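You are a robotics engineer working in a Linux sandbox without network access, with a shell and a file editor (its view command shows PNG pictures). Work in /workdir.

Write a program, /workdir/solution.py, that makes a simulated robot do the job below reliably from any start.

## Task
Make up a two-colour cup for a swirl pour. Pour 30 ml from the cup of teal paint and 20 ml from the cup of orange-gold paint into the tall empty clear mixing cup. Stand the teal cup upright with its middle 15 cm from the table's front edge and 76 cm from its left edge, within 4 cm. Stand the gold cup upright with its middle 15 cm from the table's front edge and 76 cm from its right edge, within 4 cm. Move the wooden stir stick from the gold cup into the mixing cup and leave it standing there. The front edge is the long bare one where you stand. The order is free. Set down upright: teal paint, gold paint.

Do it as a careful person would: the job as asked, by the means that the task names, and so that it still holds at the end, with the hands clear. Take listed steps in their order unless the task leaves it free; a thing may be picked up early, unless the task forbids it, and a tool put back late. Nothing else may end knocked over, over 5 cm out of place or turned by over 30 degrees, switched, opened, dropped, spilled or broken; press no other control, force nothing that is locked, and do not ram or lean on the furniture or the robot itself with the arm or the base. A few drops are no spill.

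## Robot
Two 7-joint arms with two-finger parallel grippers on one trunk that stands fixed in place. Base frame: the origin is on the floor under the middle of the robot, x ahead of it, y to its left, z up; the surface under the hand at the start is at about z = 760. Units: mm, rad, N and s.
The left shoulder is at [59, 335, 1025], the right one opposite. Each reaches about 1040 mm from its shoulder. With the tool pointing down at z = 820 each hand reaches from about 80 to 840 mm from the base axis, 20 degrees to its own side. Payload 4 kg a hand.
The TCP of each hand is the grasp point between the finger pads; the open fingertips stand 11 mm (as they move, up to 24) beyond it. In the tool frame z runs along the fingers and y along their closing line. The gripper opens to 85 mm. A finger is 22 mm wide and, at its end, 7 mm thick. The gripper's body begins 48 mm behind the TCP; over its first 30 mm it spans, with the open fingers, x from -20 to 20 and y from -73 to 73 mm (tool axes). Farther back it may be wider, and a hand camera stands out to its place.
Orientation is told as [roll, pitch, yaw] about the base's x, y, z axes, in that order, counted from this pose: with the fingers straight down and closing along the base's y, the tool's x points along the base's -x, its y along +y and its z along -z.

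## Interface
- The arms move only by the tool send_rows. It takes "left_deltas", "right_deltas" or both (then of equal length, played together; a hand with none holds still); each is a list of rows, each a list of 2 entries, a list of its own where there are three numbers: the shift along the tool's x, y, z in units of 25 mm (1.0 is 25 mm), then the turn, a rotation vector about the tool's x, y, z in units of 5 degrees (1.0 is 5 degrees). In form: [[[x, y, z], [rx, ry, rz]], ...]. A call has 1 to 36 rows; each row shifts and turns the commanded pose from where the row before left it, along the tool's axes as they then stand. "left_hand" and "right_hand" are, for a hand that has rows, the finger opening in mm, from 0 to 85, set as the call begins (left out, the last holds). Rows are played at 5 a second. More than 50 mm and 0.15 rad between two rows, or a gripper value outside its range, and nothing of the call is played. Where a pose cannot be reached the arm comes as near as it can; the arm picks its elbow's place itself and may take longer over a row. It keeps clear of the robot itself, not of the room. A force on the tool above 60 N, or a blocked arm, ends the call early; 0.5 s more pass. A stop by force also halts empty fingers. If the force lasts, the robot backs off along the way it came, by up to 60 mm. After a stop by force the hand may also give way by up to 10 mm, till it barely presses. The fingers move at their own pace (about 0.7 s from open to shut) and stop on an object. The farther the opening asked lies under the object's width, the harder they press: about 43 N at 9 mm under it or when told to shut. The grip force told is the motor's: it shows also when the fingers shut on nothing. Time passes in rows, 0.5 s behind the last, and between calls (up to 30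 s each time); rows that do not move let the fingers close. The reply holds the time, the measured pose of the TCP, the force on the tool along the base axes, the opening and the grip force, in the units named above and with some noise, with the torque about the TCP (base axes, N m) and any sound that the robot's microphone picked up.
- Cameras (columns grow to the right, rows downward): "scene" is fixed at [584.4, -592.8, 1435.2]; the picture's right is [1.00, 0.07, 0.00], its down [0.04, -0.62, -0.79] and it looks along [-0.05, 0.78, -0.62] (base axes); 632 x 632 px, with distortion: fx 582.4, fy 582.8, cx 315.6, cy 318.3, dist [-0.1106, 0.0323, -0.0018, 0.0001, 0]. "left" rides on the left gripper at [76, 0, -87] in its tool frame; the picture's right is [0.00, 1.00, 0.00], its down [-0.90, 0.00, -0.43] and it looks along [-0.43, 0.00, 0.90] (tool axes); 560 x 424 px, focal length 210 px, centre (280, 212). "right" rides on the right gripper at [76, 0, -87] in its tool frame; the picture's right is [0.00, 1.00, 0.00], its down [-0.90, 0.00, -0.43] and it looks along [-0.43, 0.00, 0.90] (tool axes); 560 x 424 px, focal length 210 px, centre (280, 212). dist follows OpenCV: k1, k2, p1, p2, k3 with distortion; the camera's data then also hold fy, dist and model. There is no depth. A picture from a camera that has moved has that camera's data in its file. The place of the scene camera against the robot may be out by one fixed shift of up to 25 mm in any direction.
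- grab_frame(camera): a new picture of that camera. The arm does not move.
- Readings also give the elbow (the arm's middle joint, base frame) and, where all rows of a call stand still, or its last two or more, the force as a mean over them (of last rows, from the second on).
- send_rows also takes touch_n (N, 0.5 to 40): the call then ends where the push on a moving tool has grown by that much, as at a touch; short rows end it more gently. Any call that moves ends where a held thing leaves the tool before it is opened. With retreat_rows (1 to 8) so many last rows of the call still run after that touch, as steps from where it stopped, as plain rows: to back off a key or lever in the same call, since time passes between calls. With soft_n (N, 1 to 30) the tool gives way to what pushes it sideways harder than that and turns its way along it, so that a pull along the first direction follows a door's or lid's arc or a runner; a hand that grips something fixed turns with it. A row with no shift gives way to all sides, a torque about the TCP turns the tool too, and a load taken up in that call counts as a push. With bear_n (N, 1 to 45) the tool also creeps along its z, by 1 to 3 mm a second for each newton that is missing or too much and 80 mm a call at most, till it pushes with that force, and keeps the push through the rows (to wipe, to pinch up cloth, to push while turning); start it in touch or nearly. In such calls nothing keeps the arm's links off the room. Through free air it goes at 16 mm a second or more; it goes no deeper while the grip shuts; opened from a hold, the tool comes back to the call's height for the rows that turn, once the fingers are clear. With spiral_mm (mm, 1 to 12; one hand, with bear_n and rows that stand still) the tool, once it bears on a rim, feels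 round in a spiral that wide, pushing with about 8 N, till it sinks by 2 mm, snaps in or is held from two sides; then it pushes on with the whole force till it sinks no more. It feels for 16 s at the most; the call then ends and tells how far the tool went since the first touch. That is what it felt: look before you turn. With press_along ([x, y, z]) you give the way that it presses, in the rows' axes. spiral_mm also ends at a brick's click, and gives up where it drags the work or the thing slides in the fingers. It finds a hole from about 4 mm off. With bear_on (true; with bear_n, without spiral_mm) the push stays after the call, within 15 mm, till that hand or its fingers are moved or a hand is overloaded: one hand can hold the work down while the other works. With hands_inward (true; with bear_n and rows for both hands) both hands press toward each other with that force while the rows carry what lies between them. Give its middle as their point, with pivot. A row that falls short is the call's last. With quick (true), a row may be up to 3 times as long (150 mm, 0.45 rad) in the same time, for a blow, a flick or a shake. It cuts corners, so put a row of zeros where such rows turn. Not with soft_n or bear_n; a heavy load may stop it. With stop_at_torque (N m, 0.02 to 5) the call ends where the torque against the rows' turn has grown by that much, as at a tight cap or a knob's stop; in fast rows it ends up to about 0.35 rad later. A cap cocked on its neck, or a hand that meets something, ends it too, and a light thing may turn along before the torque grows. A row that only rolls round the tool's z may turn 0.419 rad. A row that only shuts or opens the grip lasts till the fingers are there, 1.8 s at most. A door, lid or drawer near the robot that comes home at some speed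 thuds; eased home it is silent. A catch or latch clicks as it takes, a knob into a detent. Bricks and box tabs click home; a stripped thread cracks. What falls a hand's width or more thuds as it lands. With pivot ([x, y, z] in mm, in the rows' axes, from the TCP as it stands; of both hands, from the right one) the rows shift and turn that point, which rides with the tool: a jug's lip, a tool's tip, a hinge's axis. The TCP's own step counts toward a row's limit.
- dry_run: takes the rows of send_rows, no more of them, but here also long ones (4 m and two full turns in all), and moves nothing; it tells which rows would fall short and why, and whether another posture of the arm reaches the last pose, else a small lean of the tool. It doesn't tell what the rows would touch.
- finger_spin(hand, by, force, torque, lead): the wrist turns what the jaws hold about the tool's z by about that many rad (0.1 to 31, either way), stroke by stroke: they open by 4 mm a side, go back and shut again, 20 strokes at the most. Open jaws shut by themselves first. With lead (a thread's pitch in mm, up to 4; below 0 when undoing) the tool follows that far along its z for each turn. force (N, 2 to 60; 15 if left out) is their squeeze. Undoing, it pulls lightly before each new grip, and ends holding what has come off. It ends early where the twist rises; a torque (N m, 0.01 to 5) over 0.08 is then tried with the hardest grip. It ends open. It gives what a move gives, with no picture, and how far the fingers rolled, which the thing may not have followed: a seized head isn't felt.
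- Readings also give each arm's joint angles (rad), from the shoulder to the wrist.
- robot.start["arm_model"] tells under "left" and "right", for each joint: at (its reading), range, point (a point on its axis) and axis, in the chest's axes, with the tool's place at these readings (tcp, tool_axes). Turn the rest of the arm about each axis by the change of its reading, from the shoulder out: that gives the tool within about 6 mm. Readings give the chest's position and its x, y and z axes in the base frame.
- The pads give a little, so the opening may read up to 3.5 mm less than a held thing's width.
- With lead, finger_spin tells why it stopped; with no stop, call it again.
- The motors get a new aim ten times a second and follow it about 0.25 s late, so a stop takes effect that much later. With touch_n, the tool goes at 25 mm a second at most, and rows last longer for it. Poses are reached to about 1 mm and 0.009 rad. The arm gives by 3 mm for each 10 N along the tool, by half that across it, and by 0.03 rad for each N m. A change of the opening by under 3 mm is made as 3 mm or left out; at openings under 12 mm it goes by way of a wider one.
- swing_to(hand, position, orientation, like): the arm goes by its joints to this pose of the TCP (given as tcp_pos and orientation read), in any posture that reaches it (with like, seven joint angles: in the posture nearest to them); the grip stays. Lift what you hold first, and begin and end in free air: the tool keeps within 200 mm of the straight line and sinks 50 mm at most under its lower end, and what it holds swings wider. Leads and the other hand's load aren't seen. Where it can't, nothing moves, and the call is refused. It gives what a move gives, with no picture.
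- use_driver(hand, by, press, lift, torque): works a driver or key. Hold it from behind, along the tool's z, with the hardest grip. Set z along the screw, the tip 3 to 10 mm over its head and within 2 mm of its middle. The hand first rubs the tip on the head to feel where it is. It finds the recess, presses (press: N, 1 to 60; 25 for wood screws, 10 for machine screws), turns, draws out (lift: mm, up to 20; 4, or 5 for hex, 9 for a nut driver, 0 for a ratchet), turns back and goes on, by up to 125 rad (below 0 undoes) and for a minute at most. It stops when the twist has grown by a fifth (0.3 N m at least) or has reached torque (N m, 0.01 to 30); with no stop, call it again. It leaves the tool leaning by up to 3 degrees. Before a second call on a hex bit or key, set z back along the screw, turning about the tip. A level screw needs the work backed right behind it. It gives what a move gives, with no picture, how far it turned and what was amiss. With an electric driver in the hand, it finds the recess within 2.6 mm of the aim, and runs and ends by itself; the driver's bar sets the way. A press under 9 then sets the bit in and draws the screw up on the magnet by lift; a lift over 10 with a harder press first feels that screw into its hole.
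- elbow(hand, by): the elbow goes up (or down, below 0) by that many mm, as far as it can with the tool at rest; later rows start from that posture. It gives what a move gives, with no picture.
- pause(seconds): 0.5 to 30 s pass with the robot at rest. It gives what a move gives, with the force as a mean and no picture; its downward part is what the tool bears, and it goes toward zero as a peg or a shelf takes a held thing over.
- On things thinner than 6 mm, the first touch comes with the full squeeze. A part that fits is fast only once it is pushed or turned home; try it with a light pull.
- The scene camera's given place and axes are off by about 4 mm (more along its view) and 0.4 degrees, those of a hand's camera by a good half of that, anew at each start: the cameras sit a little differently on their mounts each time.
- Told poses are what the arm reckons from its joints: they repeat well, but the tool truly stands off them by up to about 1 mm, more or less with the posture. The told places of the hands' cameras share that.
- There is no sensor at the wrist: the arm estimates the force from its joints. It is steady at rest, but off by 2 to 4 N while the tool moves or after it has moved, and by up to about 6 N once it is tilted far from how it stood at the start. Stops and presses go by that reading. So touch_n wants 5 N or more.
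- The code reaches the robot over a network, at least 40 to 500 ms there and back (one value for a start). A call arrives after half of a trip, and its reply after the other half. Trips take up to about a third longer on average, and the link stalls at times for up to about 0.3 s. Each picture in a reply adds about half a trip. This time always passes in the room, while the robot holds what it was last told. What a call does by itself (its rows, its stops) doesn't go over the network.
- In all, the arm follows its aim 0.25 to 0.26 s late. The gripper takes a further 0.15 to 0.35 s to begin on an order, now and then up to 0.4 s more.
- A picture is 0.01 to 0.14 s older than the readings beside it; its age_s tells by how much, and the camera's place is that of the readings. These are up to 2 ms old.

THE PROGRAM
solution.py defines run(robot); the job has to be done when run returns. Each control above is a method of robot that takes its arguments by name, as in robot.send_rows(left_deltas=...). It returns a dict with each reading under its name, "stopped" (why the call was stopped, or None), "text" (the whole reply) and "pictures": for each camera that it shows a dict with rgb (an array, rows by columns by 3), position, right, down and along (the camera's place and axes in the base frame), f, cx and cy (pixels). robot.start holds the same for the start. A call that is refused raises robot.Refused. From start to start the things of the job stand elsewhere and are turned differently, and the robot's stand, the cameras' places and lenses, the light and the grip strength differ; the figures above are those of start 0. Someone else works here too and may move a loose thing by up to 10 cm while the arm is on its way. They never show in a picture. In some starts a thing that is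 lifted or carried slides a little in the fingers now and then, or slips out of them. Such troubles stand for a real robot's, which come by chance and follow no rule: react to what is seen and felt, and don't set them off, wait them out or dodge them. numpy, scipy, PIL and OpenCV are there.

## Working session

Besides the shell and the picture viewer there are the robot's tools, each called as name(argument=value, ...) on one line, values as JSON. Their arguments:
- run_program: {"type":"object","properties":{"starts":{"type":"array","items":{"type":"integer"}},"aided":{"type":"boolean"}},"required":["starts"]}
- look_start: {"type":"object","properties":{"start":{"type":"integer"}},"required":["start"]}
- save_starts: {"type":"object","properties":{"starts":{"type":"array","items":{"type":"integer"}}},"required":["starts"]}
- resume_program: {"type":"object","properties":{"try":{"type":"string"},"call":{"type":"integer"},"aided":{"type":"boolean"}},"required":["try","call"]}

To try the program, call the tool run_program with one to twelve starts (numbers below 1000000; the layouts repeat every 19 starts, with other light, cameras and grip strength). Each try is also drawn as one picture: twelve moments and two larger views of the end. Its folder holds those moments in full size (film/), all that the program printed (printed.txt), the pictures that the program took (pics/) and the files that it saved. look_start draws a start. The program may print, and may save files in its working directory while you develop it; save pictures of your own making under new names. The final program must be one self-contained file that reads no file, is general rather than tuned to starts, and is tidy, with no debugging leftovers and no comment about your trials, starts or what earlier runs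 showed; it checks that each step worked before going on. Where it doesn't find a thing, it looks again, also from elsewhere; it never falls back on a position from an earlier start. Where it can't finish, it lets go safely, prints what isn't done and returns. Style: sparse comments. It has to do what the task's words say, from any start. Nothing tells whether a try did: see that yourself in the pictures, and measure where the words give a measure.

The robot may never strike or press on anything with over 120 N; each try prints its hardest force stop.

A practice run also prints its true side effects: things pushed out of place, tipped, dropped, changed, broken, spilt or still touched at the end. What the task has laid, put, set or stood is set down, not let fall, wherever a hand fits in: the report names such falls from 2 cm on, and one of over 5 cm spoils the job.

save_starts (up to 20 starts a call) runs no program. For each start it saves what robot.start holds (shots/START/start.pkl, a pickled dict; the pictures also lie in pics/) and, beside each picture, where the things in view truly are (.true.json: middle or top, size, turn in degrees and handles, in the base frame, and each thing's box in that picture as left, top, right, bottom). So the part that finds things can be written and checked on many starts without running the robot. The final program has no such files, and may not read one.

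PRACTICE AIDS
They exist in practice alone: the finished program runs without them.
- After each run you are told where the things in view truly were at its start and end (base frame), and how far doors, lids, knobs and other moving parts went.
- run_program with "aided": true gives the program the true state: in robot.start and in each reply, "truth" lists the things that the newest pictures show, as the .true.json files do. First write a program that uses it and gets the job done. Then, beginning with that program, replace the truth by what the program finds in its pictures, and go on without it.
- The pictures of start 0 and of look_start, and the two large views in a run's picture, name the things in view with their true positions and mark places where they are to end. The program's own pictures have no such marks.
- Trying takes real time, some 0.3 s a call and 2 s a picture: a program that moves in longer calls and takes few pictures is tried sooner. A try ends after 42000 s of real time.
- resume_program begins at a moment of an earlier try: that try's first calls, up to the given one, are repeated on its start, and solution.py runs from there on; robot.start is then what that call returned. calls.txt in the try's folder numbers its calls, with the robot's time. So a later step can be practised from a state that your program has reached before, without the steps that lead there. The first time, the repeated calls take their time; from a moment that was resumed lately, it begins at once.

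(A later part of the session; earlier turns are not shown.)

View /workdir/dev/m0.png

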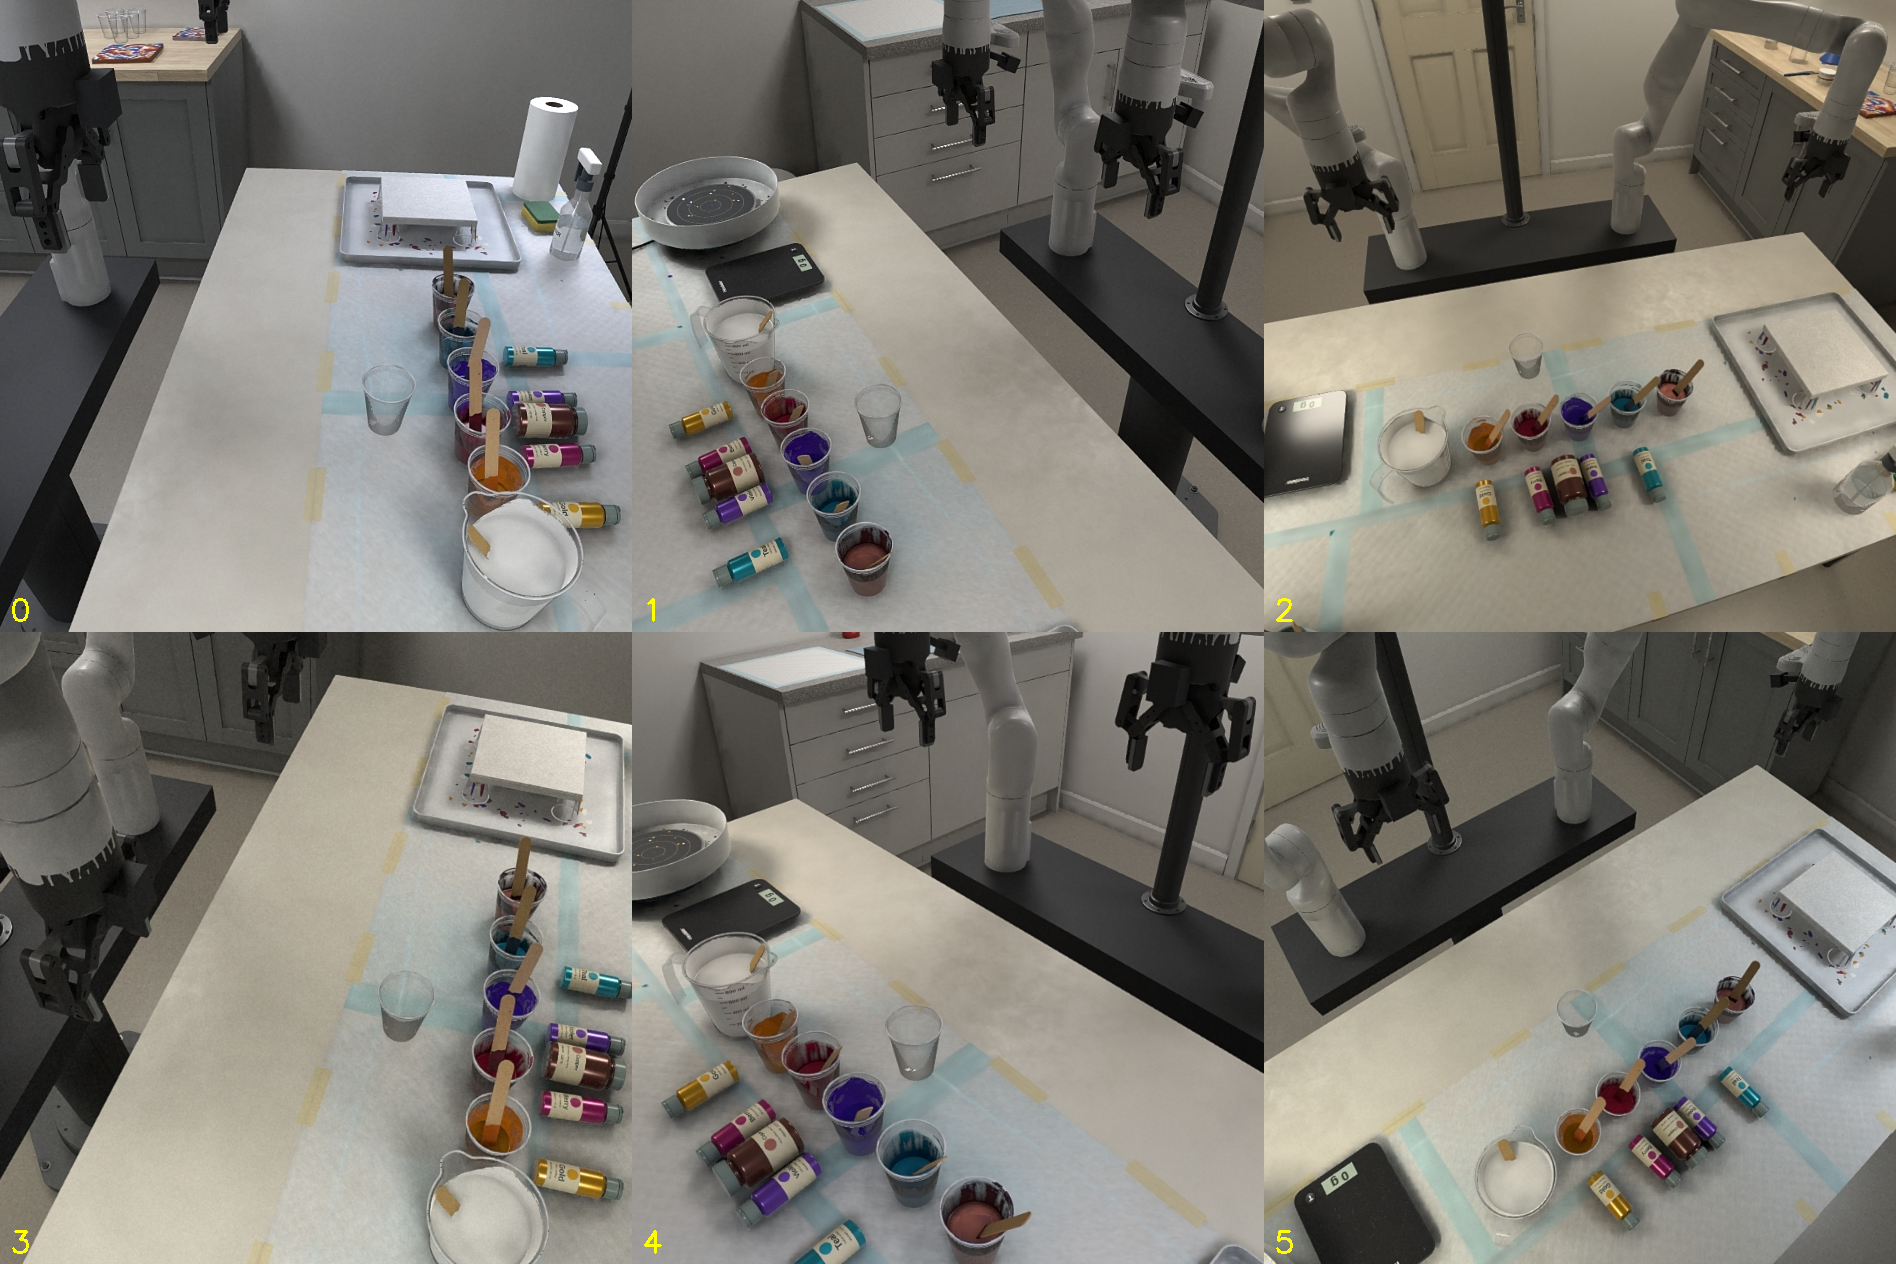

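View /workdir/dev/m6.png

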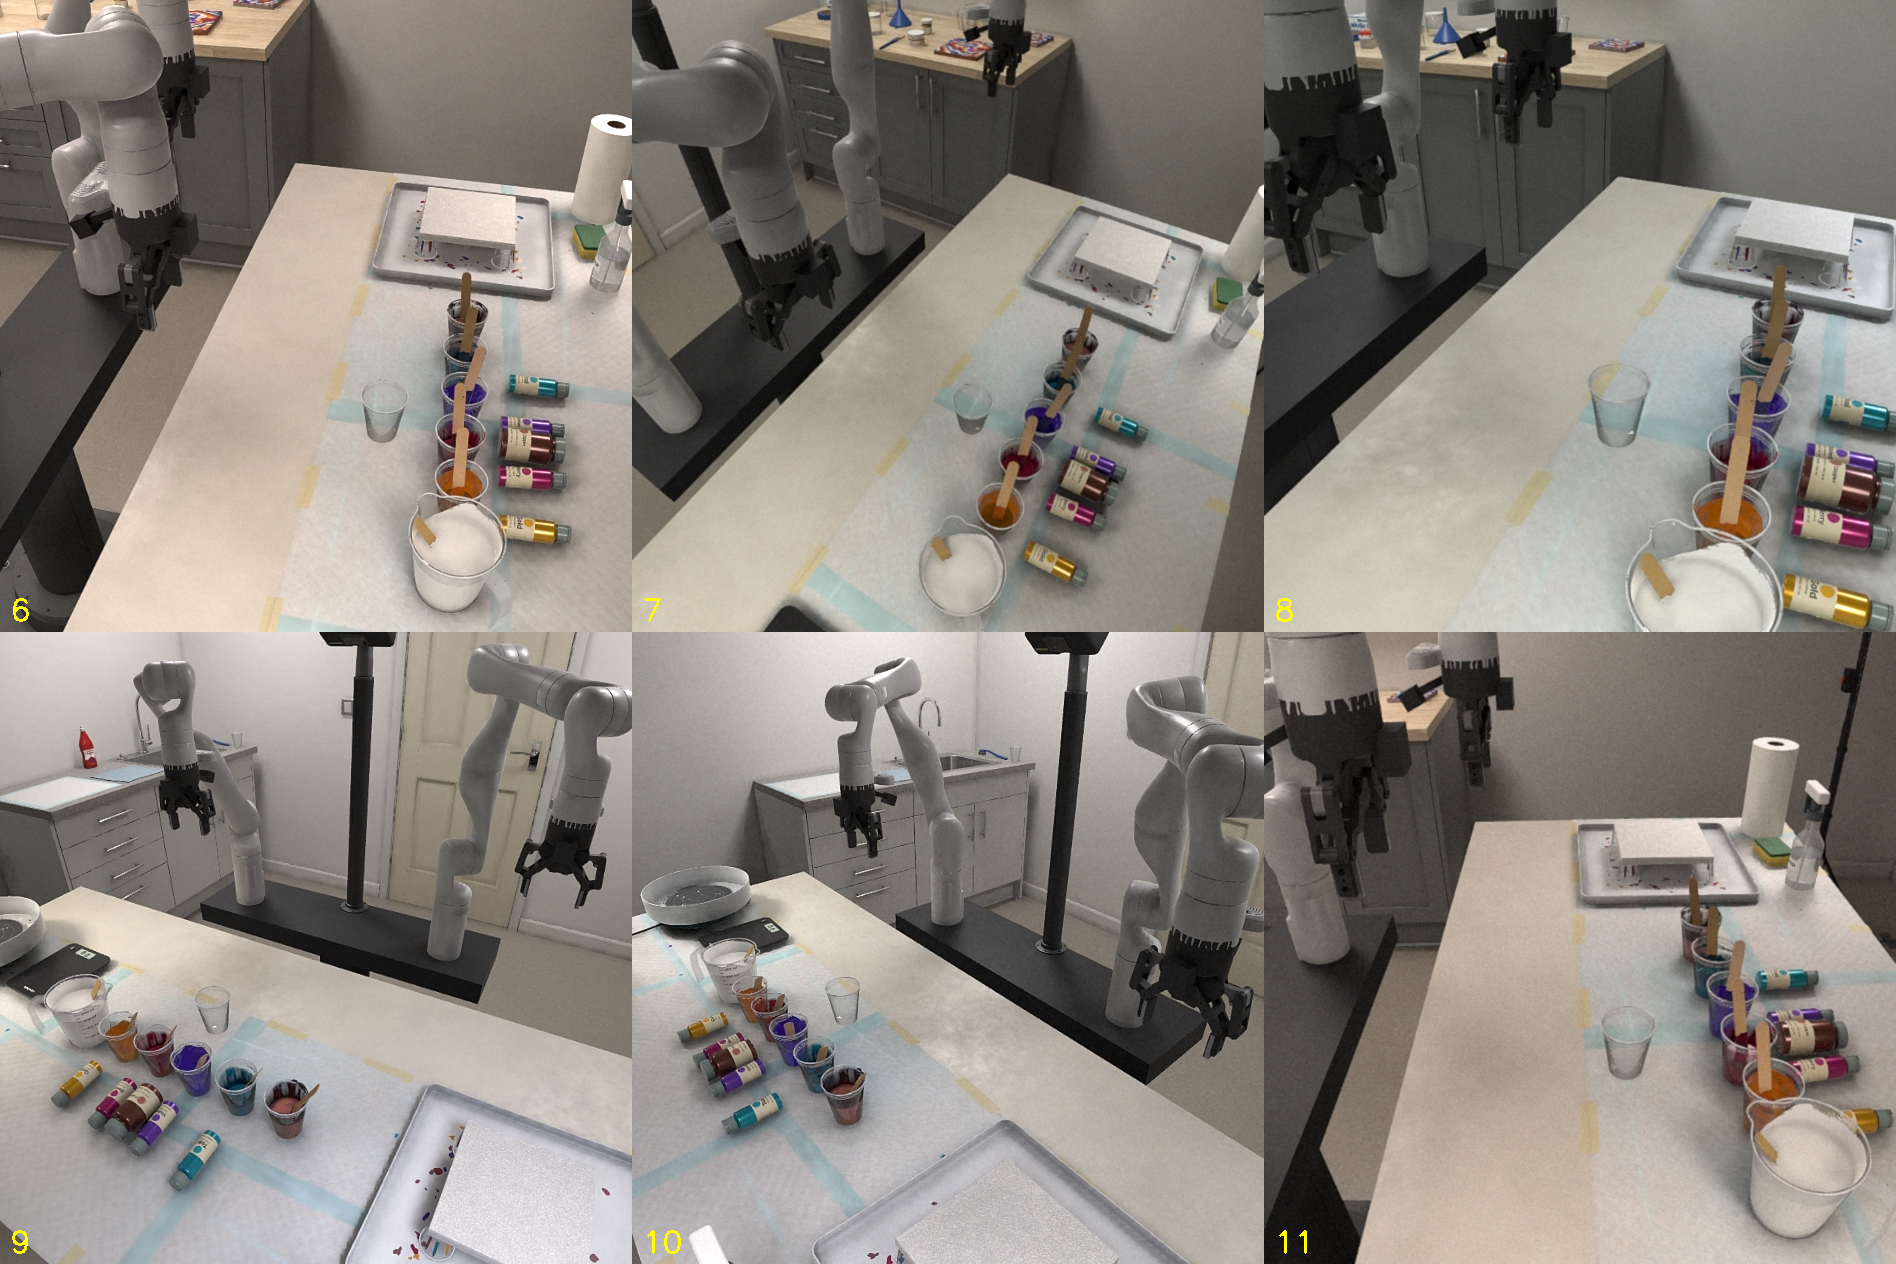

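View /workdir/dev/m12.png

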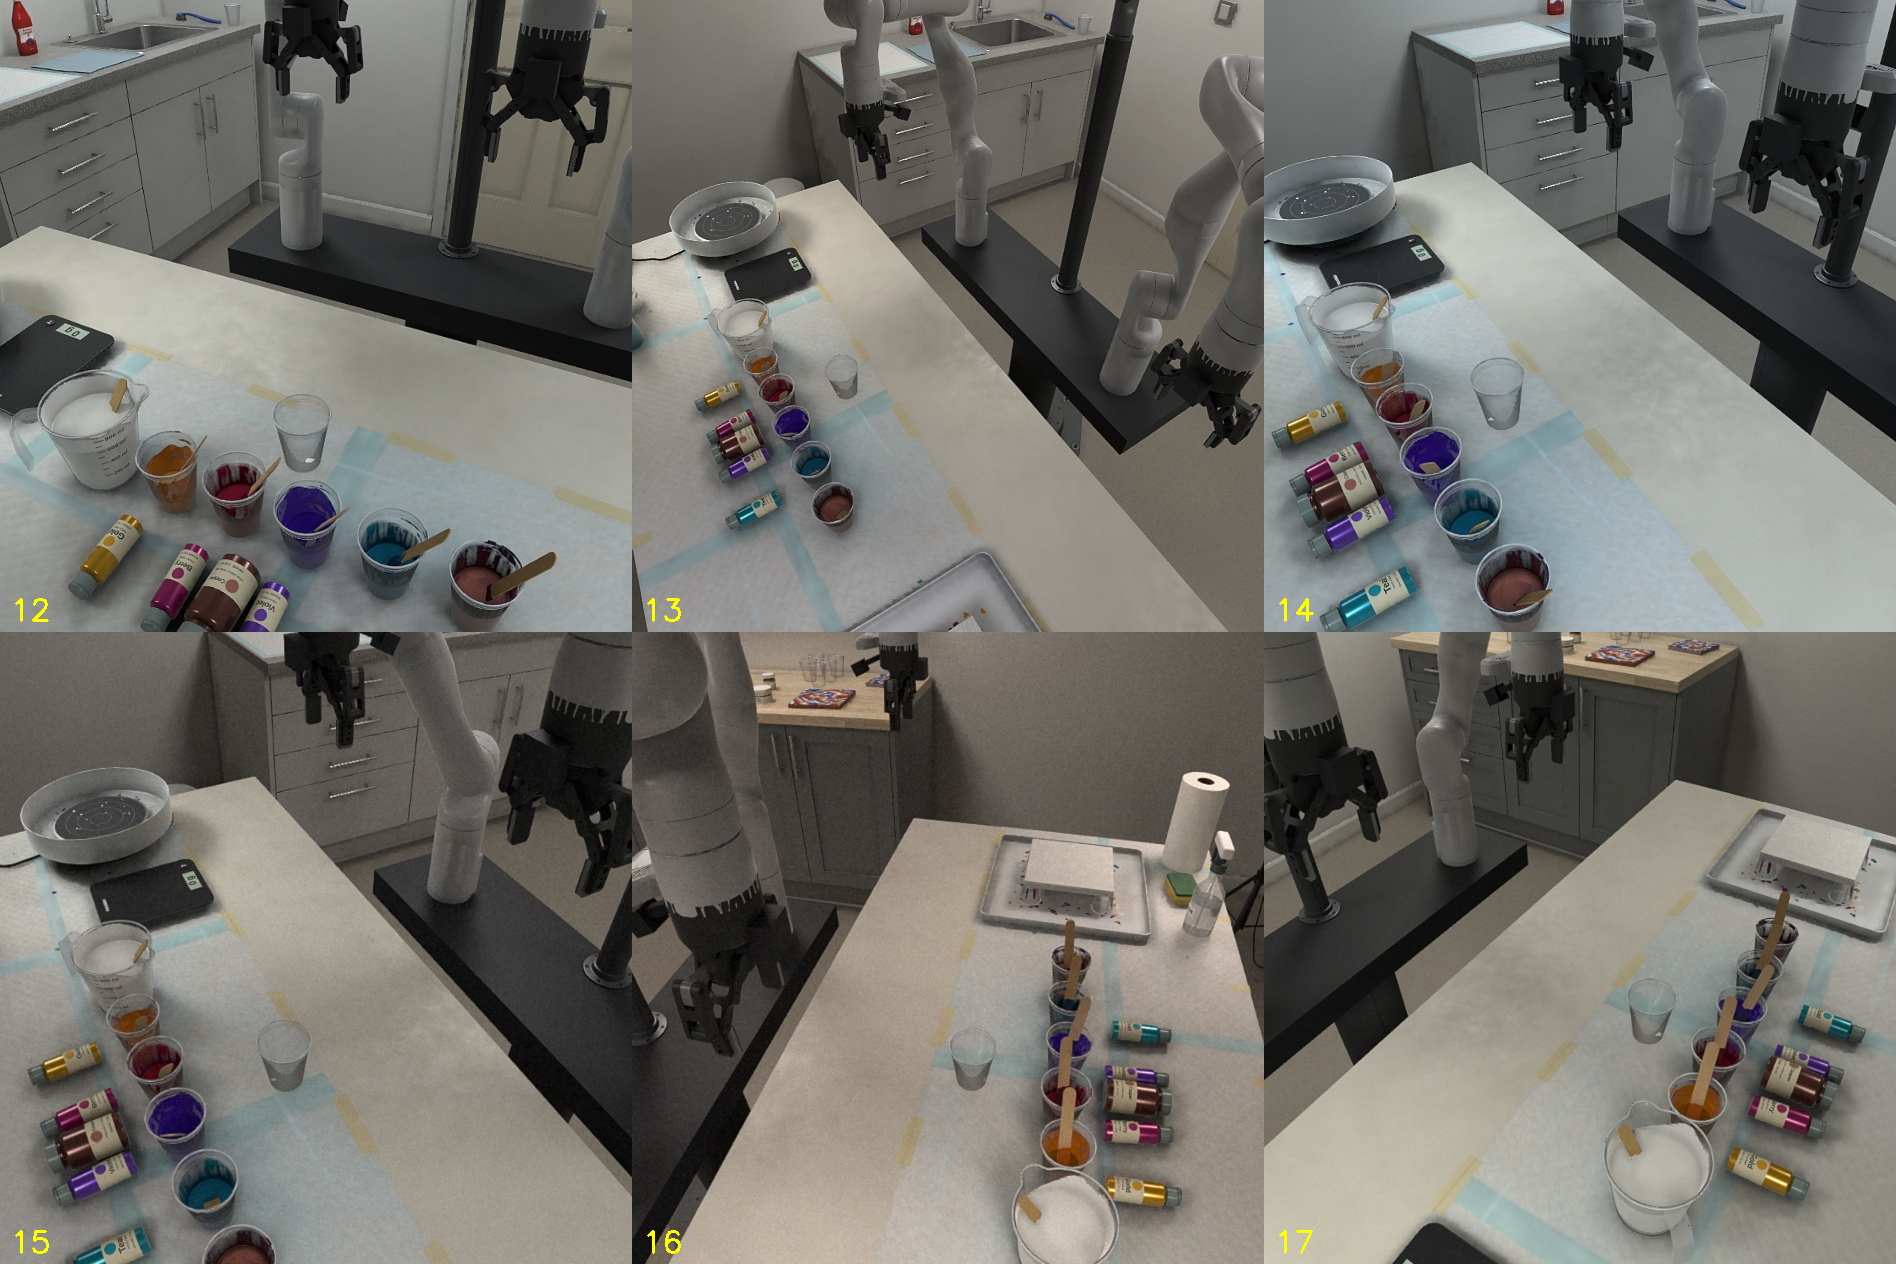

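```bash
cd /workdir; python3 -c "
import json
for i in range(19):
    d={}
    for c in ['scene','left','right']:
        for t in json.load(open(f'shots/{i}/pics/000_{c}.true.json'))['things']: d[t['name']]=t
    print(i)
    for n,t in d.items():
        if n!='cup pour': print('   ',n[:14],[int(x) for x in t.get('centre',t.get('top'))],[int(x) for x in t['size']],t['yaw'],t.get('tilt',''),t.get('foot_top_z',''))
"
```

```text
0
    teal paint cup [771, 154, 806] [73, 73, 88] -90.0 0 [762.0, 850.0]
    empty mixing c [651, 10, 806] [73, 71, 88] -134.0 0 [762.0, 850.0]
    bare table fro [417, 0, 760] [1700, 220] -90.0  
    gold paint cup [784, -130, 806] [73, 73, 88] -90.0 0 [762.0, 850.0]
    gold stir stic [781, -111, 831] [18, 2, 150] -173.0 30 [766.0, 896.0]
1
    teal paint cup [821, 154, 806] [73, 73, 88] -90.0 0 [762.0, 850.0]
    empty mixing c [691, 19, 806] [73, 71, 88] 140.0 0 [762.0, 850.0]
    bare table fro [467, 0, 760] [1700, 220] -90.0  
    gold paint cup [834, -130, 806] [73, 73, 88] -90.0 0 [762.0, 850.0]
    gold stir stic [831, -111, 831] [18, 2, 150] -173.0 30 [766.0, 896.0]
2
    teal paint cup [721, 104, 806] [73, 73, 88] -90.0 0 [762.0, 850.0]
    empty mixing c [551, -65, 806] [73, 71, 88] 175.0 0 [762.0, 850.0]
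    bare table fro [367, -50, 760] [1700, 220] -90.0  
    gold paint cup [733, -180, 806] [73, 73, 88] -90.0 0 [762.0, 850.0]
    gold stir stic [731, -161, 831] [18, 2, 150] -173.0 30 [766.0, 896.0]
    small riser cu [790, 670, 788] [49, 47, 44] -90.0 180 [766.0, 810.0]
    blank canvas [705, 585, 819] [203, 203, 17] -90.0 0 [810.0, 827.0]
    drip tray [705, 585, 773] [380, 380, 22] -90.0 0 [762.0, 784.0]
    white stir sti [723, -298, 825] [18, 2, 150] -103.0 39 [766.0, 883.0]
    measuring jug [747, -315, 822] [163, 122, 120] 133.0 0 [762.0, 882.0]
3
    teal paint cup [771, 154, 806] [73, 73, 88] -90.0 0 [762.0, 850.0]
    empty mixing c [642, 15, 806] [73, 71, 88] 111.0 0 [762.0, 850.0]
    bare table fro [417, 0, 760] [1700, 220] -90.0  
    gold paint cup [784, -130, 806] [73, 73, 88] -90.0 0 [762.0, 850.0]
    gold stir stic [781, -111, 831] [18, 2, 150] -173.0 30 [766.0, 896.0]
4
    teal paint cup [721, 154, 806] [73, 73, 88] -90.0 0 [762.0, 850.0]
    empty mixing c [597, 10, 806] [73, 71, 88] 104.0 0 [762.0, 850.0]
    bare table fro [367, 0, 760] [1700, 220] -90.0  
    gold paint cup [734, -130, 806] [73, 73, 88] -90.0 0 [762.0, 850.0]
    gold stir stic [731, -111, 831] [18, 2, 150] -173.0 30 [766.0, 896.0]
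5
    teal paint cup [721, 104, 806] [73, 73, 88] -90.0 0 [762.0, 850.0]
    empty mixing c [557, -46, 806] [73, 71, 88] 179.0 0 [762.0, 850.0]
    bare table fro [367, -50, 760] [1700, 220] -90.0  
    gold paint cup [733, -180, 806] [73, 73, 88] -90.0 0 [762.0, 850.0]
    gold stir stic [731, -161, 831] [18, 2, 150] -173.0 30 [766.0, 896.0]
    small riser cu [790, 670, 788] [49, 47, 44] -90.0 180 [766.0, 810.0]
    blank canvas [705, 585, 819] [203, 203, 17] -90.0 0 [810.0, 827.0]
    drip tray [705, 585, 773] [380, 380, 22] -90.0 0 [762.0, 784.0]
6
    teal paint cup [821, 154, 806] [73, 73, 88] -90.0 0 [762.0, 850.0]
    empty mixing c [702, 13, 806] [73, 71, 88] 128.0 0 [762.0, 850.0]
    bare table fro [467, 0, 760] [1700, 220] -90.0  
    gold paint cup [834, -130, 806] [73, 73, 88] -90.0 0 [762.0, 850.0]
    gold stir stic [831, -111, 831] [18, 2, 150] -173.0 30 [766.0, 896.0]
7
    teal paint cup [721, 104, 806] [73, 73, 88] -90.0 0 [762.0, 850.0]
    empty mixing c [599, -31, 806] [73, 71, 88] 90.0 0 [762.0, 850.0]
    bare table fro [367, -50, 760] [1700, 220] -90.0  
    gold paint cup [733, -180, 806] [73, 73, 88] -90.0 0 [762.0, 850.0]
    gold stir stic [731, -161, 831] [18, 2, 150] -173.0 30 [766.0, 896.0]
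    white stir sti [723, -298, 825] [18, 2, 150] -103.0 39 [766.0, 883.0]
    berry stir sti [723, -69, 831] [18, 2, 150] -171.0 30 [766.0, 896.0]
8
    teal paint cup [771, 154, 806] [73, 73, 88] -90.0 0 [762.0, 850.0]
    empty mixing c [614, 17, 806] [73, 71, 88] 97.0 0 [762.0, 850.0]
    bare table fro [417, 0, 760] [1700, 220] -90.0  
    gold paint cup [784, -130, 806] [73, 73, 88] -90.0 0 [762.0, 850.0]
    gold stir stic [781, -111, 831] [18, 2, 150] -173.0 30 [766.0, 896.0]
    teal stir stic [773, 174, 831] [18, 2, 150] 176.0 30 [766.0, 896.0]
    copper stir st [766, 274, 831] [18, 2, 150] -169.0 30 [766.0, 896.0]
    white stir sti [773, -248, 825] [18, 2, 150] -103.0 39 [766.0, 883.0]
9
    teal paint cup [771, 154, 806] [73, 73, 88] -90.0 0 [762.0, 850.0]
    empty mixing c [624, -18, 806] [73, 71, 88] 49.0 0 [762.0, 850.0]
    bare table fro [417, 0, 760] [1700, 220] -90.0  
    gold paint cup [784, -130, 806] [73, 73, 88] -90.0 0 [762.0, 850.0]
    gold stir stic [781, -111, 831] [18, 2, 150] -173.0 30 [766.0, 896.0]
10
    teal paint cup [721, 104, 806] [73, 73, 88] -90.0 0 [762.0, 850.0]
    empty mixing c [577, -47, 806] [73, 71, 88] 86.0 0 [762.0, 850.0]
    bare table fro [367, -50, 760] [1700, 220] -90.0  
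    gold paint cup [733, -180, 806] [73, 73, 88] -90.0 0 [762.0, 850.0]
    gold stir stic [731, -161, 831] [18, 2, 150] -173.0 30 [766.0, 896.0]
    small riser cu [620, 500, 788] [49, 47, 44] -90.0 180 [766.0, 810.0]
    blank canvas [705, 585, 819] [203, 203, 17] -90.0 0 [810.0, 827.0]
    drip tray [705, 585, 773] [380, 380, 22] -90.0 0 [762.0, 784.0]
    white stir sti [723, -298, 825] [18, 2, 150] -103.0 39 [766.0, 883.0]
    berry stir sti [723, -69, 831] [18, 2, 150] -171.0 30 [766.0, 896.0]
    measuring jug [747, -315, 822] [163, 122, 120] 133.0 0 [762.0, 882.0]
    berry paint cu [726, -89, 806] [73, 73, 88] -90.0 0 [762.0, 850.0]
11
    teal paint cup [771, 154, 806] [73, 73, 88] -90.0 0 [762.0, 850.0]
    empty mixing c [613, -18, 806] [73, 71, 88] -96.0 0 [762.0, 850.0]
    bare table fro [417, 0, 760] [1700, 220] -90.0  
    gold paint cup [784, -130, 806] [73, 73, 88] -90.0 0 [762.0, 850.0]
    gold stir stic [781, -111, 831] [18, 2, 150] -173.0 30 [766.0, 896.0]
12
    teal paint cup [771, 154, 806] [73, 73, 88] -90.0 0 [762.0, 850.0]
    empty mixing c [650, -17, 806] [73, 71, 88] -121.0 0 [762.0, 850.0]
    bare table fro [417, 0, 760] [1700, 220] -90.0  
    gold paint cup [784, -130, 806] [73, 73, 88] -90.0 0 [762.0, 850.0]
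    gold stir stic [781, -111, 831] [18, 2, 150] -173.0 30 [766.0, 896.0]
13
    teal paint cup [771, 204, 806] [73, 73, 88] -90.0 0 [762.0, 850.0]
    empty mixing c [635, 32, 806] [73, 71, 88] 160.0 0 [762.0, 850.0]
    bare table fro [418, 50, 760] [1700, 220] -90.0  
    gold paint cup [784, -80, 806] [73, 73, 88] -90.0 0 [762.0, 850.0]
    gold stir stic [781, -61, 831] [18, 2, 150] -173.0 30 [766.0, 896.0]
14
    teal paint cup [821, 154, 806] [73, 73, 88] -90.0 0 [762.0, 850.0]
    empty mixing c [698, -17, 806] [73, 71, 88] 134.0 0 [762.0, 850.0]
    bare table fro [467, 0, 760] [1700, 220] -90.0  
    gold paint cup [834, -130, 806] [73, 73, 88] -90.0 0 [762.0, 850.0]
    gold stir stic [831, -111, 831] [18, 2, 150] -173.0 30 [766.0, 896.0]
15
    teal paint cup [721, 104, 806] [73, 73, 88] -90.0 0 [762.0, 850.0]
    empty mixing c [559, -40, 806] [73, 71, 88] -154.0 0 [762.0, 850.0]
    bare table fro [367, -50, 760] [1700, 220] -90.0  
    gold paint cup [733, -180, 806] [73, 73, 88] -90.0 0 [762.0, 850.0]
    gold stir stic [731, -161, 831] [18, 2, 150] -173.0 30 [766.0, 896.0]
16
    teal paint cup [721, 154, 806] [73, 73, 88] -90.0 0 [762.0, 850.0]
    empty mixing c [577, 12, 806] [73, 71, 88] 72.0 0 [762.0, 850.0]
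    bare table fro [367, 0, 760] [1700, 220] -90.0  
    gold paint cup [734, -130, 806] [73, 73, 88] -90.0 0 [762.0, 850.0]
    gold stir stic [731, -111, 831] [18, 2, 150] -173.0 30 [766.0, 896.0]
17
    teal paint cup [821, 204, 806] [73, 73, 88] -90.0 0 [762.0, 850.0]
    empty mixing c [702, 52, 806] [73, 71, 88] -53.0 0 [762.0, 850.0]
    bare table fro [468, 50, 760] [1700, 220] -90.0  
    gold paint cup [834, -80, 806] [73, 73, 88] -90.0 0 [762.0, 850.0]
    gold stir stic [831, -61, 831] [18, 2, 150] -173.0 30 [766.0, 896.0]
18
    teal paint cup [721, 154, 806] [73, 73, 88] -90.0 0 [762.0, 850.0]
    empty mixing c [580, -10, 806] [73, 71, 88] 28.0 0 [762.0, 850.0]
    bare table fro [367, 0, 760] [1700, 220] -90.0  
    gold paint cup [734, -130, 806] [73, 73, 88] -90.0 0 [762.0, 850.0]
    gold stir stic [731, -111, 831] [18, 2, 150] -173.0 30 [766.0, 896.0]
    white stir sti [723, -248, 825] [18, 2, 150] -103.0 39 [766.0, 883.0]
    berry stir sti [723, -19, 831] [18, 2, 150] -171.0 30 [766.0, 896.0]
    measuring jug [747, -265, 822] [163, 122, 120] 133.0 0 [762.0, 882.0]
```

```bash
cd /workdir; cat > dev/base.py <<'EOF'
import time
import numpy as np
import cv2
from scipy.spatial.transform import Rotation as Rot

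R0 = np.diag([-1.0, 1.0, -1.0])
UP = np.array([0.0, 0.0, 1.0])
rad = np.radians


def rot(axis, angle):
    axis = np.asarray(axis, float)
    return Rot.from_rotvec(axis / np.linalg.norm(axis) * angle).as_matrix()


def aim(heading, dip):
    """Tool axes for fingers pointing along a heading, dipped below level, camera on top."""
    z = np.array([np.cos(dip) * np.cos(heading), np.cos(dip) * np.sin(heading), -np.sin(dip)])
    y = np.array([np.sin(heading), -np.cos(heading), 0.0])
    return np.column_stack([np.cross(y, z), y, z])


class Bot:
    def __init__(self, robot):
        self.robot = robot
        self.last = robot.start
        self.cmd = {h: self.pose(h) for h in ('left', 'right')}

    def pose(self, h):
        return (np.array(self.last[h + '_tcp_pos'], float),
                Rot.from_euler('xyz', self.last[h + '_orientation']).as_matrix() @ R0)

    def rows(self, h, poses):
        p, R = self.cmd[h]
        out = []
        for p1, R1 in poses:
            out.append([list(map(float, R.T @ (p1 - p) / 25)),
                        list(map(float, Rot.from_matrix(R.T @ R1).as_rotvec() / rad(5)))])
            p, R = p1, R1
        return out

    def line(self, h, p1, R1=None, step=35.0, turn=0.12, start=None):
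        p, R = start or self.cmd[h]
        R1 = R if R1 is None else R1
        p1 = np.asarray(p1, float)
        w = Rot.from_matrix(R1 @ R.T).as_rotvec()
        n = max(1, int(np.ceil(max(np.linalg.norm(p1 - p) / step, np.linalg.norm(w) / turn))))
        return [(p + (p1 - p) * s, Rot.from_rotvec(w * s).as_matrix() @ R) for s in np.arange(1, n + 1) / n]

    def play(self, h, poses, width=None, **kw):
        for i in range(0, len(poses), 36):
            part = poses[i:i + 36]
            args = {h + '_deltas': self.rows(h, part)}
            if width is not None:
                args[h + '_hand'] = float(width)
            self.last = self.robot.send_rows(**args, **kw)
            self.cmd[h] = part[-1]
            if self.last['stopped']:
                print('stopped', self.last['stopped'])
                self.cmd[h] = self.pose(h)
                return False
        return True

    def move(self, h, p, R=None, width=None, step=35.0, turn=0.12, **kw):
        return self.play(h, self.line(h, p, R, step, turn), width, **kw)

    def swing(self, h, p, R, like=None):
        e = Rot.from_matrix(R @ R0.T).as_euler('xyz')
        kw = {} if like is None else {'like': list(map(float, like))}
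        self.last = self.robot.swing_to(hand=h, position=list(map(float, p)), orientation=list(map(float, e)), **kw)
        self.cmd[h] = self.pose(h)

    def look(self, cam):
        return self.robot.grab_frame(camera=cam)['pictures'][cam]

    def err(self, h):
        p, R = self.pose(h)
        pc, Rc = self.cmd[h]
        return np.round(p - pc, 1), np.round(Rot.from_matrix(R @ Rc.T).as_rotvec(), 3), self.last[h + '_joint angles']
EOF
cat > dev/e1.py <<'EOF'

def run(robot):
    b = Bot(robot)
    T = {t['name']: t for t in robot.start['truth']}
    print(T.keys())
    teal = np.array(T['teal paint cup']['centre']); gold = np.array(T['gold paint cup']['centre']); mix = np.array(T['empty mixing cup']['centre'])
    for h, c in (('left', teal), ('right', gold)):
        R = aim(0, rad(45))
        b.swing(h, c + [-120, 80 if h == 'left' else -80, 230], R)
        print(b.last['text'])
        print(b.err(h))
        b.look(h)
        b.move(h, c + [-90, 0, 110], R)
        print(b.last['text'], list(b.last['pictures']))
        print(b.err(h))
        b.look(h)
        b.move(h, c + [-50, 0, 70], R)
        b.look(h)
        b.move(h, c + [-120, 80 if h == 'left' else -80, 230], R)
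    R = aim(rad(60), rad(25))
    b.move('right', mix - R[:, 2] * 100 + [0, 0, 100], R)
    b.move('right', mix - R[:, 2] * 90 + [0, 0, -20], R)
    print(b.err('right'))
    r = robot.grab_frame(camera='right')
    print(r['text']); print(r.keys()); print(r['truth'])
    b.look('scene')
    for i in range(4):
        r = robot.pause(seconds=2)
        print(r['text'])
EOF
cat dev/base.py dev/e1.py > solution.py
```

```text
(no output)
```

run_program(starts=[0], aided=true)

```text
start 0: the program ran to its end; ended at 49 s after 22 calls; force stops 0; side effects: none; picture: runs/002_start0/film.png
truly, at the start (base frame, mm): teal paint cup middle [771.0, 154.0, 806.0], turned -90.0 degrees; empty mixing cup middle [651.0, 10.0, 806.0], turned -134.0 degrees; bare table front top [417.0, 0.0, 760.0], turned -90.0 degrees; gold paint cup middle [784.0, -130.0, 806.0], turned -90.0 degrees; gold stir stick middle [781.0, -111.0, 831.0], turned -173.0 degrees; cup pour top [651.0, 10.0, 766.0], turned -134.0 degrees
truly, at the end (base frame, mm): teal paint cup middle [771.0, 154.0, 806.0], turned -90.0 degrees; empty mixing cup middle [651.0, 10.0, 806.0], turned -134.0 degrees; bare table front top [417.0, 0.0, 760.0], turned -90.0 degrees; gold paint cup middle [784.0, -130.0, 806.0], turned -90.0 degrees; gold stir stick middle [781.0, -111.0, 831.0], turned -173.0 degrees; cup pour top [651.0, 10.0, 766.0], turned -134.0 degrees; berry stir stick middle [773.0, -19.0, 831.0], turned -171.0 degrees; berry paint cup middle [776.0, -39.0, 806.0], turned -90.0 degrees; violet paint cup middle [776.0, 56.0, 806.0], turned -90.0 degrees; violet stir stick middle [783.0, 74.0, 831.0], turned 161.0 degrees; copper stir stick middle [766.0, 274.0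, 831.0], turned -169.0 degrees; teal stir stick middle [773.0, 174.0, 831.0], turned 176.0 degrees; white stir stick middle [773.0, -248.0, 825.0], turned -103.0 degrees; copper paint cup middle [769.0, 255.0, 806.0], turned -90.0 degrees; measuring jug middle [797.0, -265.0, 822.0], turned 133.0 degrees; berry paint bottle middle [892.0, -49.0, 778.0], turned -84.0 degrees
5.9]
chest position: [-0.1, 0.1, 1025.0]
chest axes: [[1.0, 0.0, 0.0], [0.0, 1.0, 0.0], [0.0, 0.0, 1.0]]
clock: 42.8
left_tcp_pos: [650.6, 233.7, 1036.4]
left_orientation: [0.0, 0.783, -3.14]
left_contact_force: [-1.2, -0.2, -0.2]
left_mean force: [-1.24, -0.2, -0.26]
left_wrist_torque: [0.06, -0.23, -0.03]
left_width: 85.1
left_gripper_force: 0.1
left_joint angles: [0.634, 0.307, 0.494, 1.871, 0.051, 0.227, -0.264]
left_elbow: [168.0, 258.2, 1425.0]
right_tcp_pos: [610.6, -60.2, 823.4]
right_orientation: [0.007, 1.14, -2.086]
right_contact_force: [-2.2, 1.2, 0.8]
right_mean force: [-2.23, 1.25, 0.76]
right_wrist_torque: [-0.27, 0.03, -0.24]
right_width: 85.1
right_gripper_force: 0.0
right_joint angles: [-0.606, 1.414, -1.098, 1.941, 0.244, -0.236, 1.236]
right_elbow: [396.1, -572.8, 1095.9]
chest position: [-0.1, 0.1, 1025.0]
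chest axes: [[1.0, 0.0, 0.0], [0.0, 1.0, 0.0], [0.0, 0.0, 1.0]]
clock: 45.8
left_tcp_pos: [650.6, 233.7, 1036.4]
left_orientation: [0.0, 0.783, -3.14]
left_contact_force: [-1.2, -0.2, -0.2]
left_mean force: [-1.21, -0.19, -0.24]
left_wrist_torque: [0.08, -0.23, -0.04]
left_width: 85.1
left_gripper_force: 0.0
left_joint angles: [0.634, 0.307, 0.494, 1.871, 0.051, 0.227, -0.264]
left_elbow: [168.0, 258.2, 1425.0]
right_tcp_pos: [610.6, -60.2, 823.4]
right_orientation: [0.007, 1.14, -2.086]
right_contact_force: [-2.3, 1.2, 0.7]
right_mean force: [-2.24, 1.25, 0.76]
right_wrist_torque: [-0.27, 0.02, -0.25]
right_width: 85.1
right_gripper_force: 0.1
right_joint angles: [-0.606, 1.414, -1.098, 1.941, 0.244, -0.236, 1.236]
right_elbow: [396.1, -572.8, 1095.9]
chest position: [-0.1, 0.1, 1025.0]
chest axes: [[1.0, 0.0, 0.0], [0.0, 1.0, 0.0], [0.0, 0.0, 1.0]]
clock: 48.8
left_tcp_pos: [650.6, 233.8, 1036.4]
left_orientation: [0.0, 0.783, -3.14]
left_contact_force: [-1.2, -0.2, -0.2]
left_mean force: [-1.21, -0.2, -0.23]
left_wrist_torque: [0.09, -0.22, -0.02]
left_width: 85.1
left_gripper_force: 0.1
left_joint angles: [0.634, 0.307, 0.494, 1.871, 0.051, 0.227, -0.264]
left_elbow: [168.0, 258.2, 1425.0]
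right_tcp_pos: [610.6, -60.2, 823.4]
right_orientation: [0.007, 1.14, -2.086]
right_contact_force: [-2.2, 1.2, 0.7]
right_mean force: [-2.26, 1.24, 0.73]
right_wrist_torque: [-0.26, 0.03, -0.24]
right_width: 85.1
right_gripper_force: 0.1
right_joint angles: [-0.606, 1.414, -1.098, 1.941, 0.244, -0.236, 1.236]
right_elbow: [396.1, -572.8, 1095.9]
chest position: [-0.1, 0.1, 1025.0]
chest axes: [[1.0, 0.0, 0.0], [0.0, 1.0, 0.0], [0.0, 0.0, 1.0]]
```

```bash
cd /workdir; ls -R runs/002_start0 | head -80; grep -v -e chest -e elbow runs/002_start0/printed.txt | head -120 | cut -c1-260; cat runs/002_start0/calls.txt | cut -c1-200
```

```text
runs/002_start0:
calls.txt
film
film.png
pics
printed.txt
solution.py

runs/002_start0/film:
00_0s.png
01_7s.png
02_12s.png
03_12s.png
04_22s.png
05_27s.png
06_34s.png
07_37s.png
08_43s.png
09_43s.png
10_49s.png
11_49s.png

runs/002_start0/pics:
000_left.json
000_left.png
000_right.json
000_right.png
000_scene.json
000_scene.png
003_left.json
003_left.png
005_left.json
005_left.png
007_left.json
007_left.png
012_right.json
012_right.png
014_right.json
014_right.png
016_right.json
016_right.png
022_right.json
022_right.png
023_scene.json
023_scene.png
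dict_keys(['teal paint cup', 'empty mixing cup', 'bare table front', 'gold paint cup', 'gold stir stick', 'cup pour'])
clock: 7.0
left_tcp_pos: [651.2, 234.3, 1035.8]
left_orientation: [-0.005, 0.789, 3.136]
left_contact_force: [-0.3, 1.6, 0.3]
left_wrist_torque: [-0.19, 0.05, -0.26]
left_width: 85.1
left_gripper_force: 0.1
left_joint angles: [0.644, 0.309, 0.508, 1.874, 0.031, 0.218, -0.243]
right_tcp_pos: [347.1, -144.7, 1189.4]
right_orientation: [0.0, 0.0, 0.0]
right_contact_force: [0.2, 0.7, 0.0]
right_wrist_torque: [-0.07, 0.04, 0.0]
right_width: 85.1
right_gripper_force: 0.1
right_joint angles: [0.557, 0.077, -0.014, 1.319, 0.002, 1.745, 2.571]
(array([0., 0., 0.]), array([0., 0., 0.]), [0.644, 0.309, 0.508, 1.874, 0.031, 0.218, -0.243])
clock: 9.6
left_tcp_pos: [680.7, 152.7, 916.2]
left_orientation: [0.0, 0.785, -3.14]
left_contact_force: [-1.9, 1.2, 0.4]
left_wrist_torque: [-0.08, -0.27, -0.27]
left_width: 85.1
left_gripper_force: 0.0
left_joint angles: [0.782, 0.637, 0.545, 1.854, -0.061, -0.007, -0.389]
right_tcp_pos: [347.1, -144.7, 1189.4]
right_orientation: [0.0, 0.0, 0.0]
right_contact_force: [0.4, 1.0, -0.3]
right_wrist_torque: [-0.11, 0.06, 0.02]
right_width: 85.1
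right_gripper_force: 0.2
right_joint angles: [0.557, 0.077, -0.014, 1.319, 0.002, 1.745, 2.571]
left joints allow a turn about the tool's z of: [6.283, -5.585]
(array([-0.3, -1.3,  0.2]), array([-0.   ,  0.   ,  0.002]), [0.782, 0.637, 0.545, 1.854, -0.061, -0.007, -0.389])
clock: 22.1
left_tcp_pos: [650.6, 233.7, 1036.4]
left_orientation: [0.0, 0.783, -3.14]
left_contact_force: [-1.3, 1.8, 0.4]
left_wrist_torque: [-0.05, -0.07, -0.16]
left_width: 85.1
left_gripper_force: 0.0
left_joint angles: [0.634, 0.307, 0.494, 1.871, 0.051, 0.227, -0.264]
right_tcp_pos: [663.9, -210.1, 1036.2]
right_orientation: [0.0, 0.783, 3.14]
right_contact_force: [-1.2, 1.6, 1.1]
right_wrist_torque: [-0.35, -0.14, -0.07]
right_width: 85.1
right_gripper_force: 0.1
right_joint angles: [0.972, 0.436, 0.944, 1.822, -0.66, 0.316, 0.332]
(array([0., 0., 0.]), array([0., 0., 0.]), [0.972, 0.436, 0.944, 1.822, -0.66, 0.316, 0.332])
clock: 24.7
left_tcp_pos: [650.6, 233.7, 1036.5]
left_orientation: [0.0, 0.783, -3.14]
left_contact_force: [-0.7, 1.8, 0.6]
left_wrist_torque: [-0.04, 0.02, -0.15]
left_width: 85.1
left_gripper_force: 0.1
left_joint angles: [0.634, 0.307, 0.494, 1.871, 0.051, 0.227, -0.264]
right_tcp_pos: [694.6, -130.2, 915.5]
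right_orientation: [0.002, 0.783, 3.14]
right_contact_force: [-1.6, 0.6, 0.6]
right_wrist_torque: [-0.1, -0.24, -0.04]
right_width: 85.1
right_gripper_force: 0.1
right_joint angles: [0.86, 0.696, 0.637, 1.78, -0.813, 0.065, 0.298]
right joints allow a turn about the tool's z of: [3.84, -4.887]
(array([ 0.6, -0.2, -0.5]), array([-0.001,  0.002, -0.003]), [0.86, 0.696, 0.637, 1.78, -0.813, 0.065, 0.298])
(array([ 0.4,  0.4, -1. ]), array([ 0.004, -0.006,  0.002]), [-0.607, 1.417, -1.098, 1.941, 0.246, -0.236, 1.237])
taken
dict_keys(['stopped', 'text', 'taken', 'truth', 'pictures'])
[{'name': 'teal paint cup', 'centre': [771.0, 154.0, 806.0], 'size': [73.0, 73.0, 88.0], 'yaw': -90.0, 'tilt': 0, 'foot_top_z': [762.0, 850.0]}, {'name': 'empty mixing cup', 'centre': [651.0, 10.0, 806.0], 'size': [73.0, 71.0, 88.0], 'yaw': -134.0, 'tilt': 0, 
clock: 39.9
left_tcp_pos: [650.6, 233.7, 1036.4]
left_orientation: [0.0, 0.783, -3.14]
left_contact_force: [-1.3, -0.2, -0.2]
left_mean force: [-1.25, -0.22, -0.25]
left_wrist_torque: [0.08, -0.24, -0.02]
left_width: 85.1
left_gripper_force: 0.1
left_joint angles: [0.634, 0.307, 0.494, 1.871, 0.051, 0.227, -0.264]
right_tcp_pos: [610.6, -60.2, 823.4]
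right_orientation: [0.007, 1.14, -2.086]
right_contact_force: [-2.2, 1.3, 0.8]
right_mean force: [-2.26, 1.25, 0.74]
right_wrist_torque: [-0.27, 0.03, -0.23]
right_width: 85.1
right_gripper_force: 0.0
right_joint angles: [-0.606, 1.414, -1.098, 1.941, 0.244, -0.236, 1.236]
clock: 42.8
left_tcp_pos: [650.6, 233.7, 1036.4]
left_orientation: [0.0, 0.783, -3.14]
left_contact_force: [-1.2, -0.2, -0.2]
left_mean force: [-1.24, -0.2, -0.26]
left_wrist_torque: [0.06, -0.23, -0.03]
left_width: 85.1
left_gripper_force: 0.1
left_joint angles: [0.634, 0.307, 0.494, 1.871, 0.051, 0.227, -0.264]
right_tcp_pos: [610.6, -60.2, 823.4]
right_orientation: [0.007, 1.14, -2.086]
right_contact_force: [-2.2, 1.2, 0.8]
right_mean force: [-2.23, 1.25, 0.76]
right_wrist_torque: [-0.27, 0.03, -0.24]
right_width: 85.1
right_gripper_force: 0.0
right_joint angles: [-0.606, 1.414, -1.098, 1.941, 0.244, -0.236, 1.236]
clock: 45.8
left_tcp_pos: [650.6, 233.7, 1036.4]
left_orientation: [0.0, 0.783, -3.14]
left_contact_force: [-1.2, -0.2, -0.2]
left_mean force: [-1.21, -0.19, -0.24]
left_wrist_torque: [0.08, -0.23, -0.04]
left_width: 85.1
left_gripper_force: 0.0
left_joint angles: [0.634, 0.307, 0.494, 1.871, 0.051, 0.227, -0.264]
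right_tcp_pos: [610.6, -60.2, 823.4]
right_orientation: [0.007, 1.14, -2.086]
right_contact_force: [-2.3, 1.2, 0.7]
right_mean force: [-2.24, 1.25, 0.76]
right_wrist_torque: [-0.27, 0.02, -0.25]
right_width: 85.1
1 7.0 s swing_to
2 7.5 s grab_frame
3 9.6 s send_rows
4 10.1 s grab_frame
5 11.6 s send_rows
6 12.1 s grab_frame
7 14.6 s send_rows
8 22.1 s swing_to
9 22.5 s grab_frame
10 24.7 s send_rows
11 25.1 s grab_frame
12 26.7 s send_rows
13 27.1 s grab_frame
14 29.6 s send_rows
15 33.6 s send_rows
16 35.4 s send_rows
17 35.9 s grab_frame
18 36.6 s grab_frame
19 39.9 s pause
20 42.8 s pause
21 45.8 s pause
22 48.8 s pause
```

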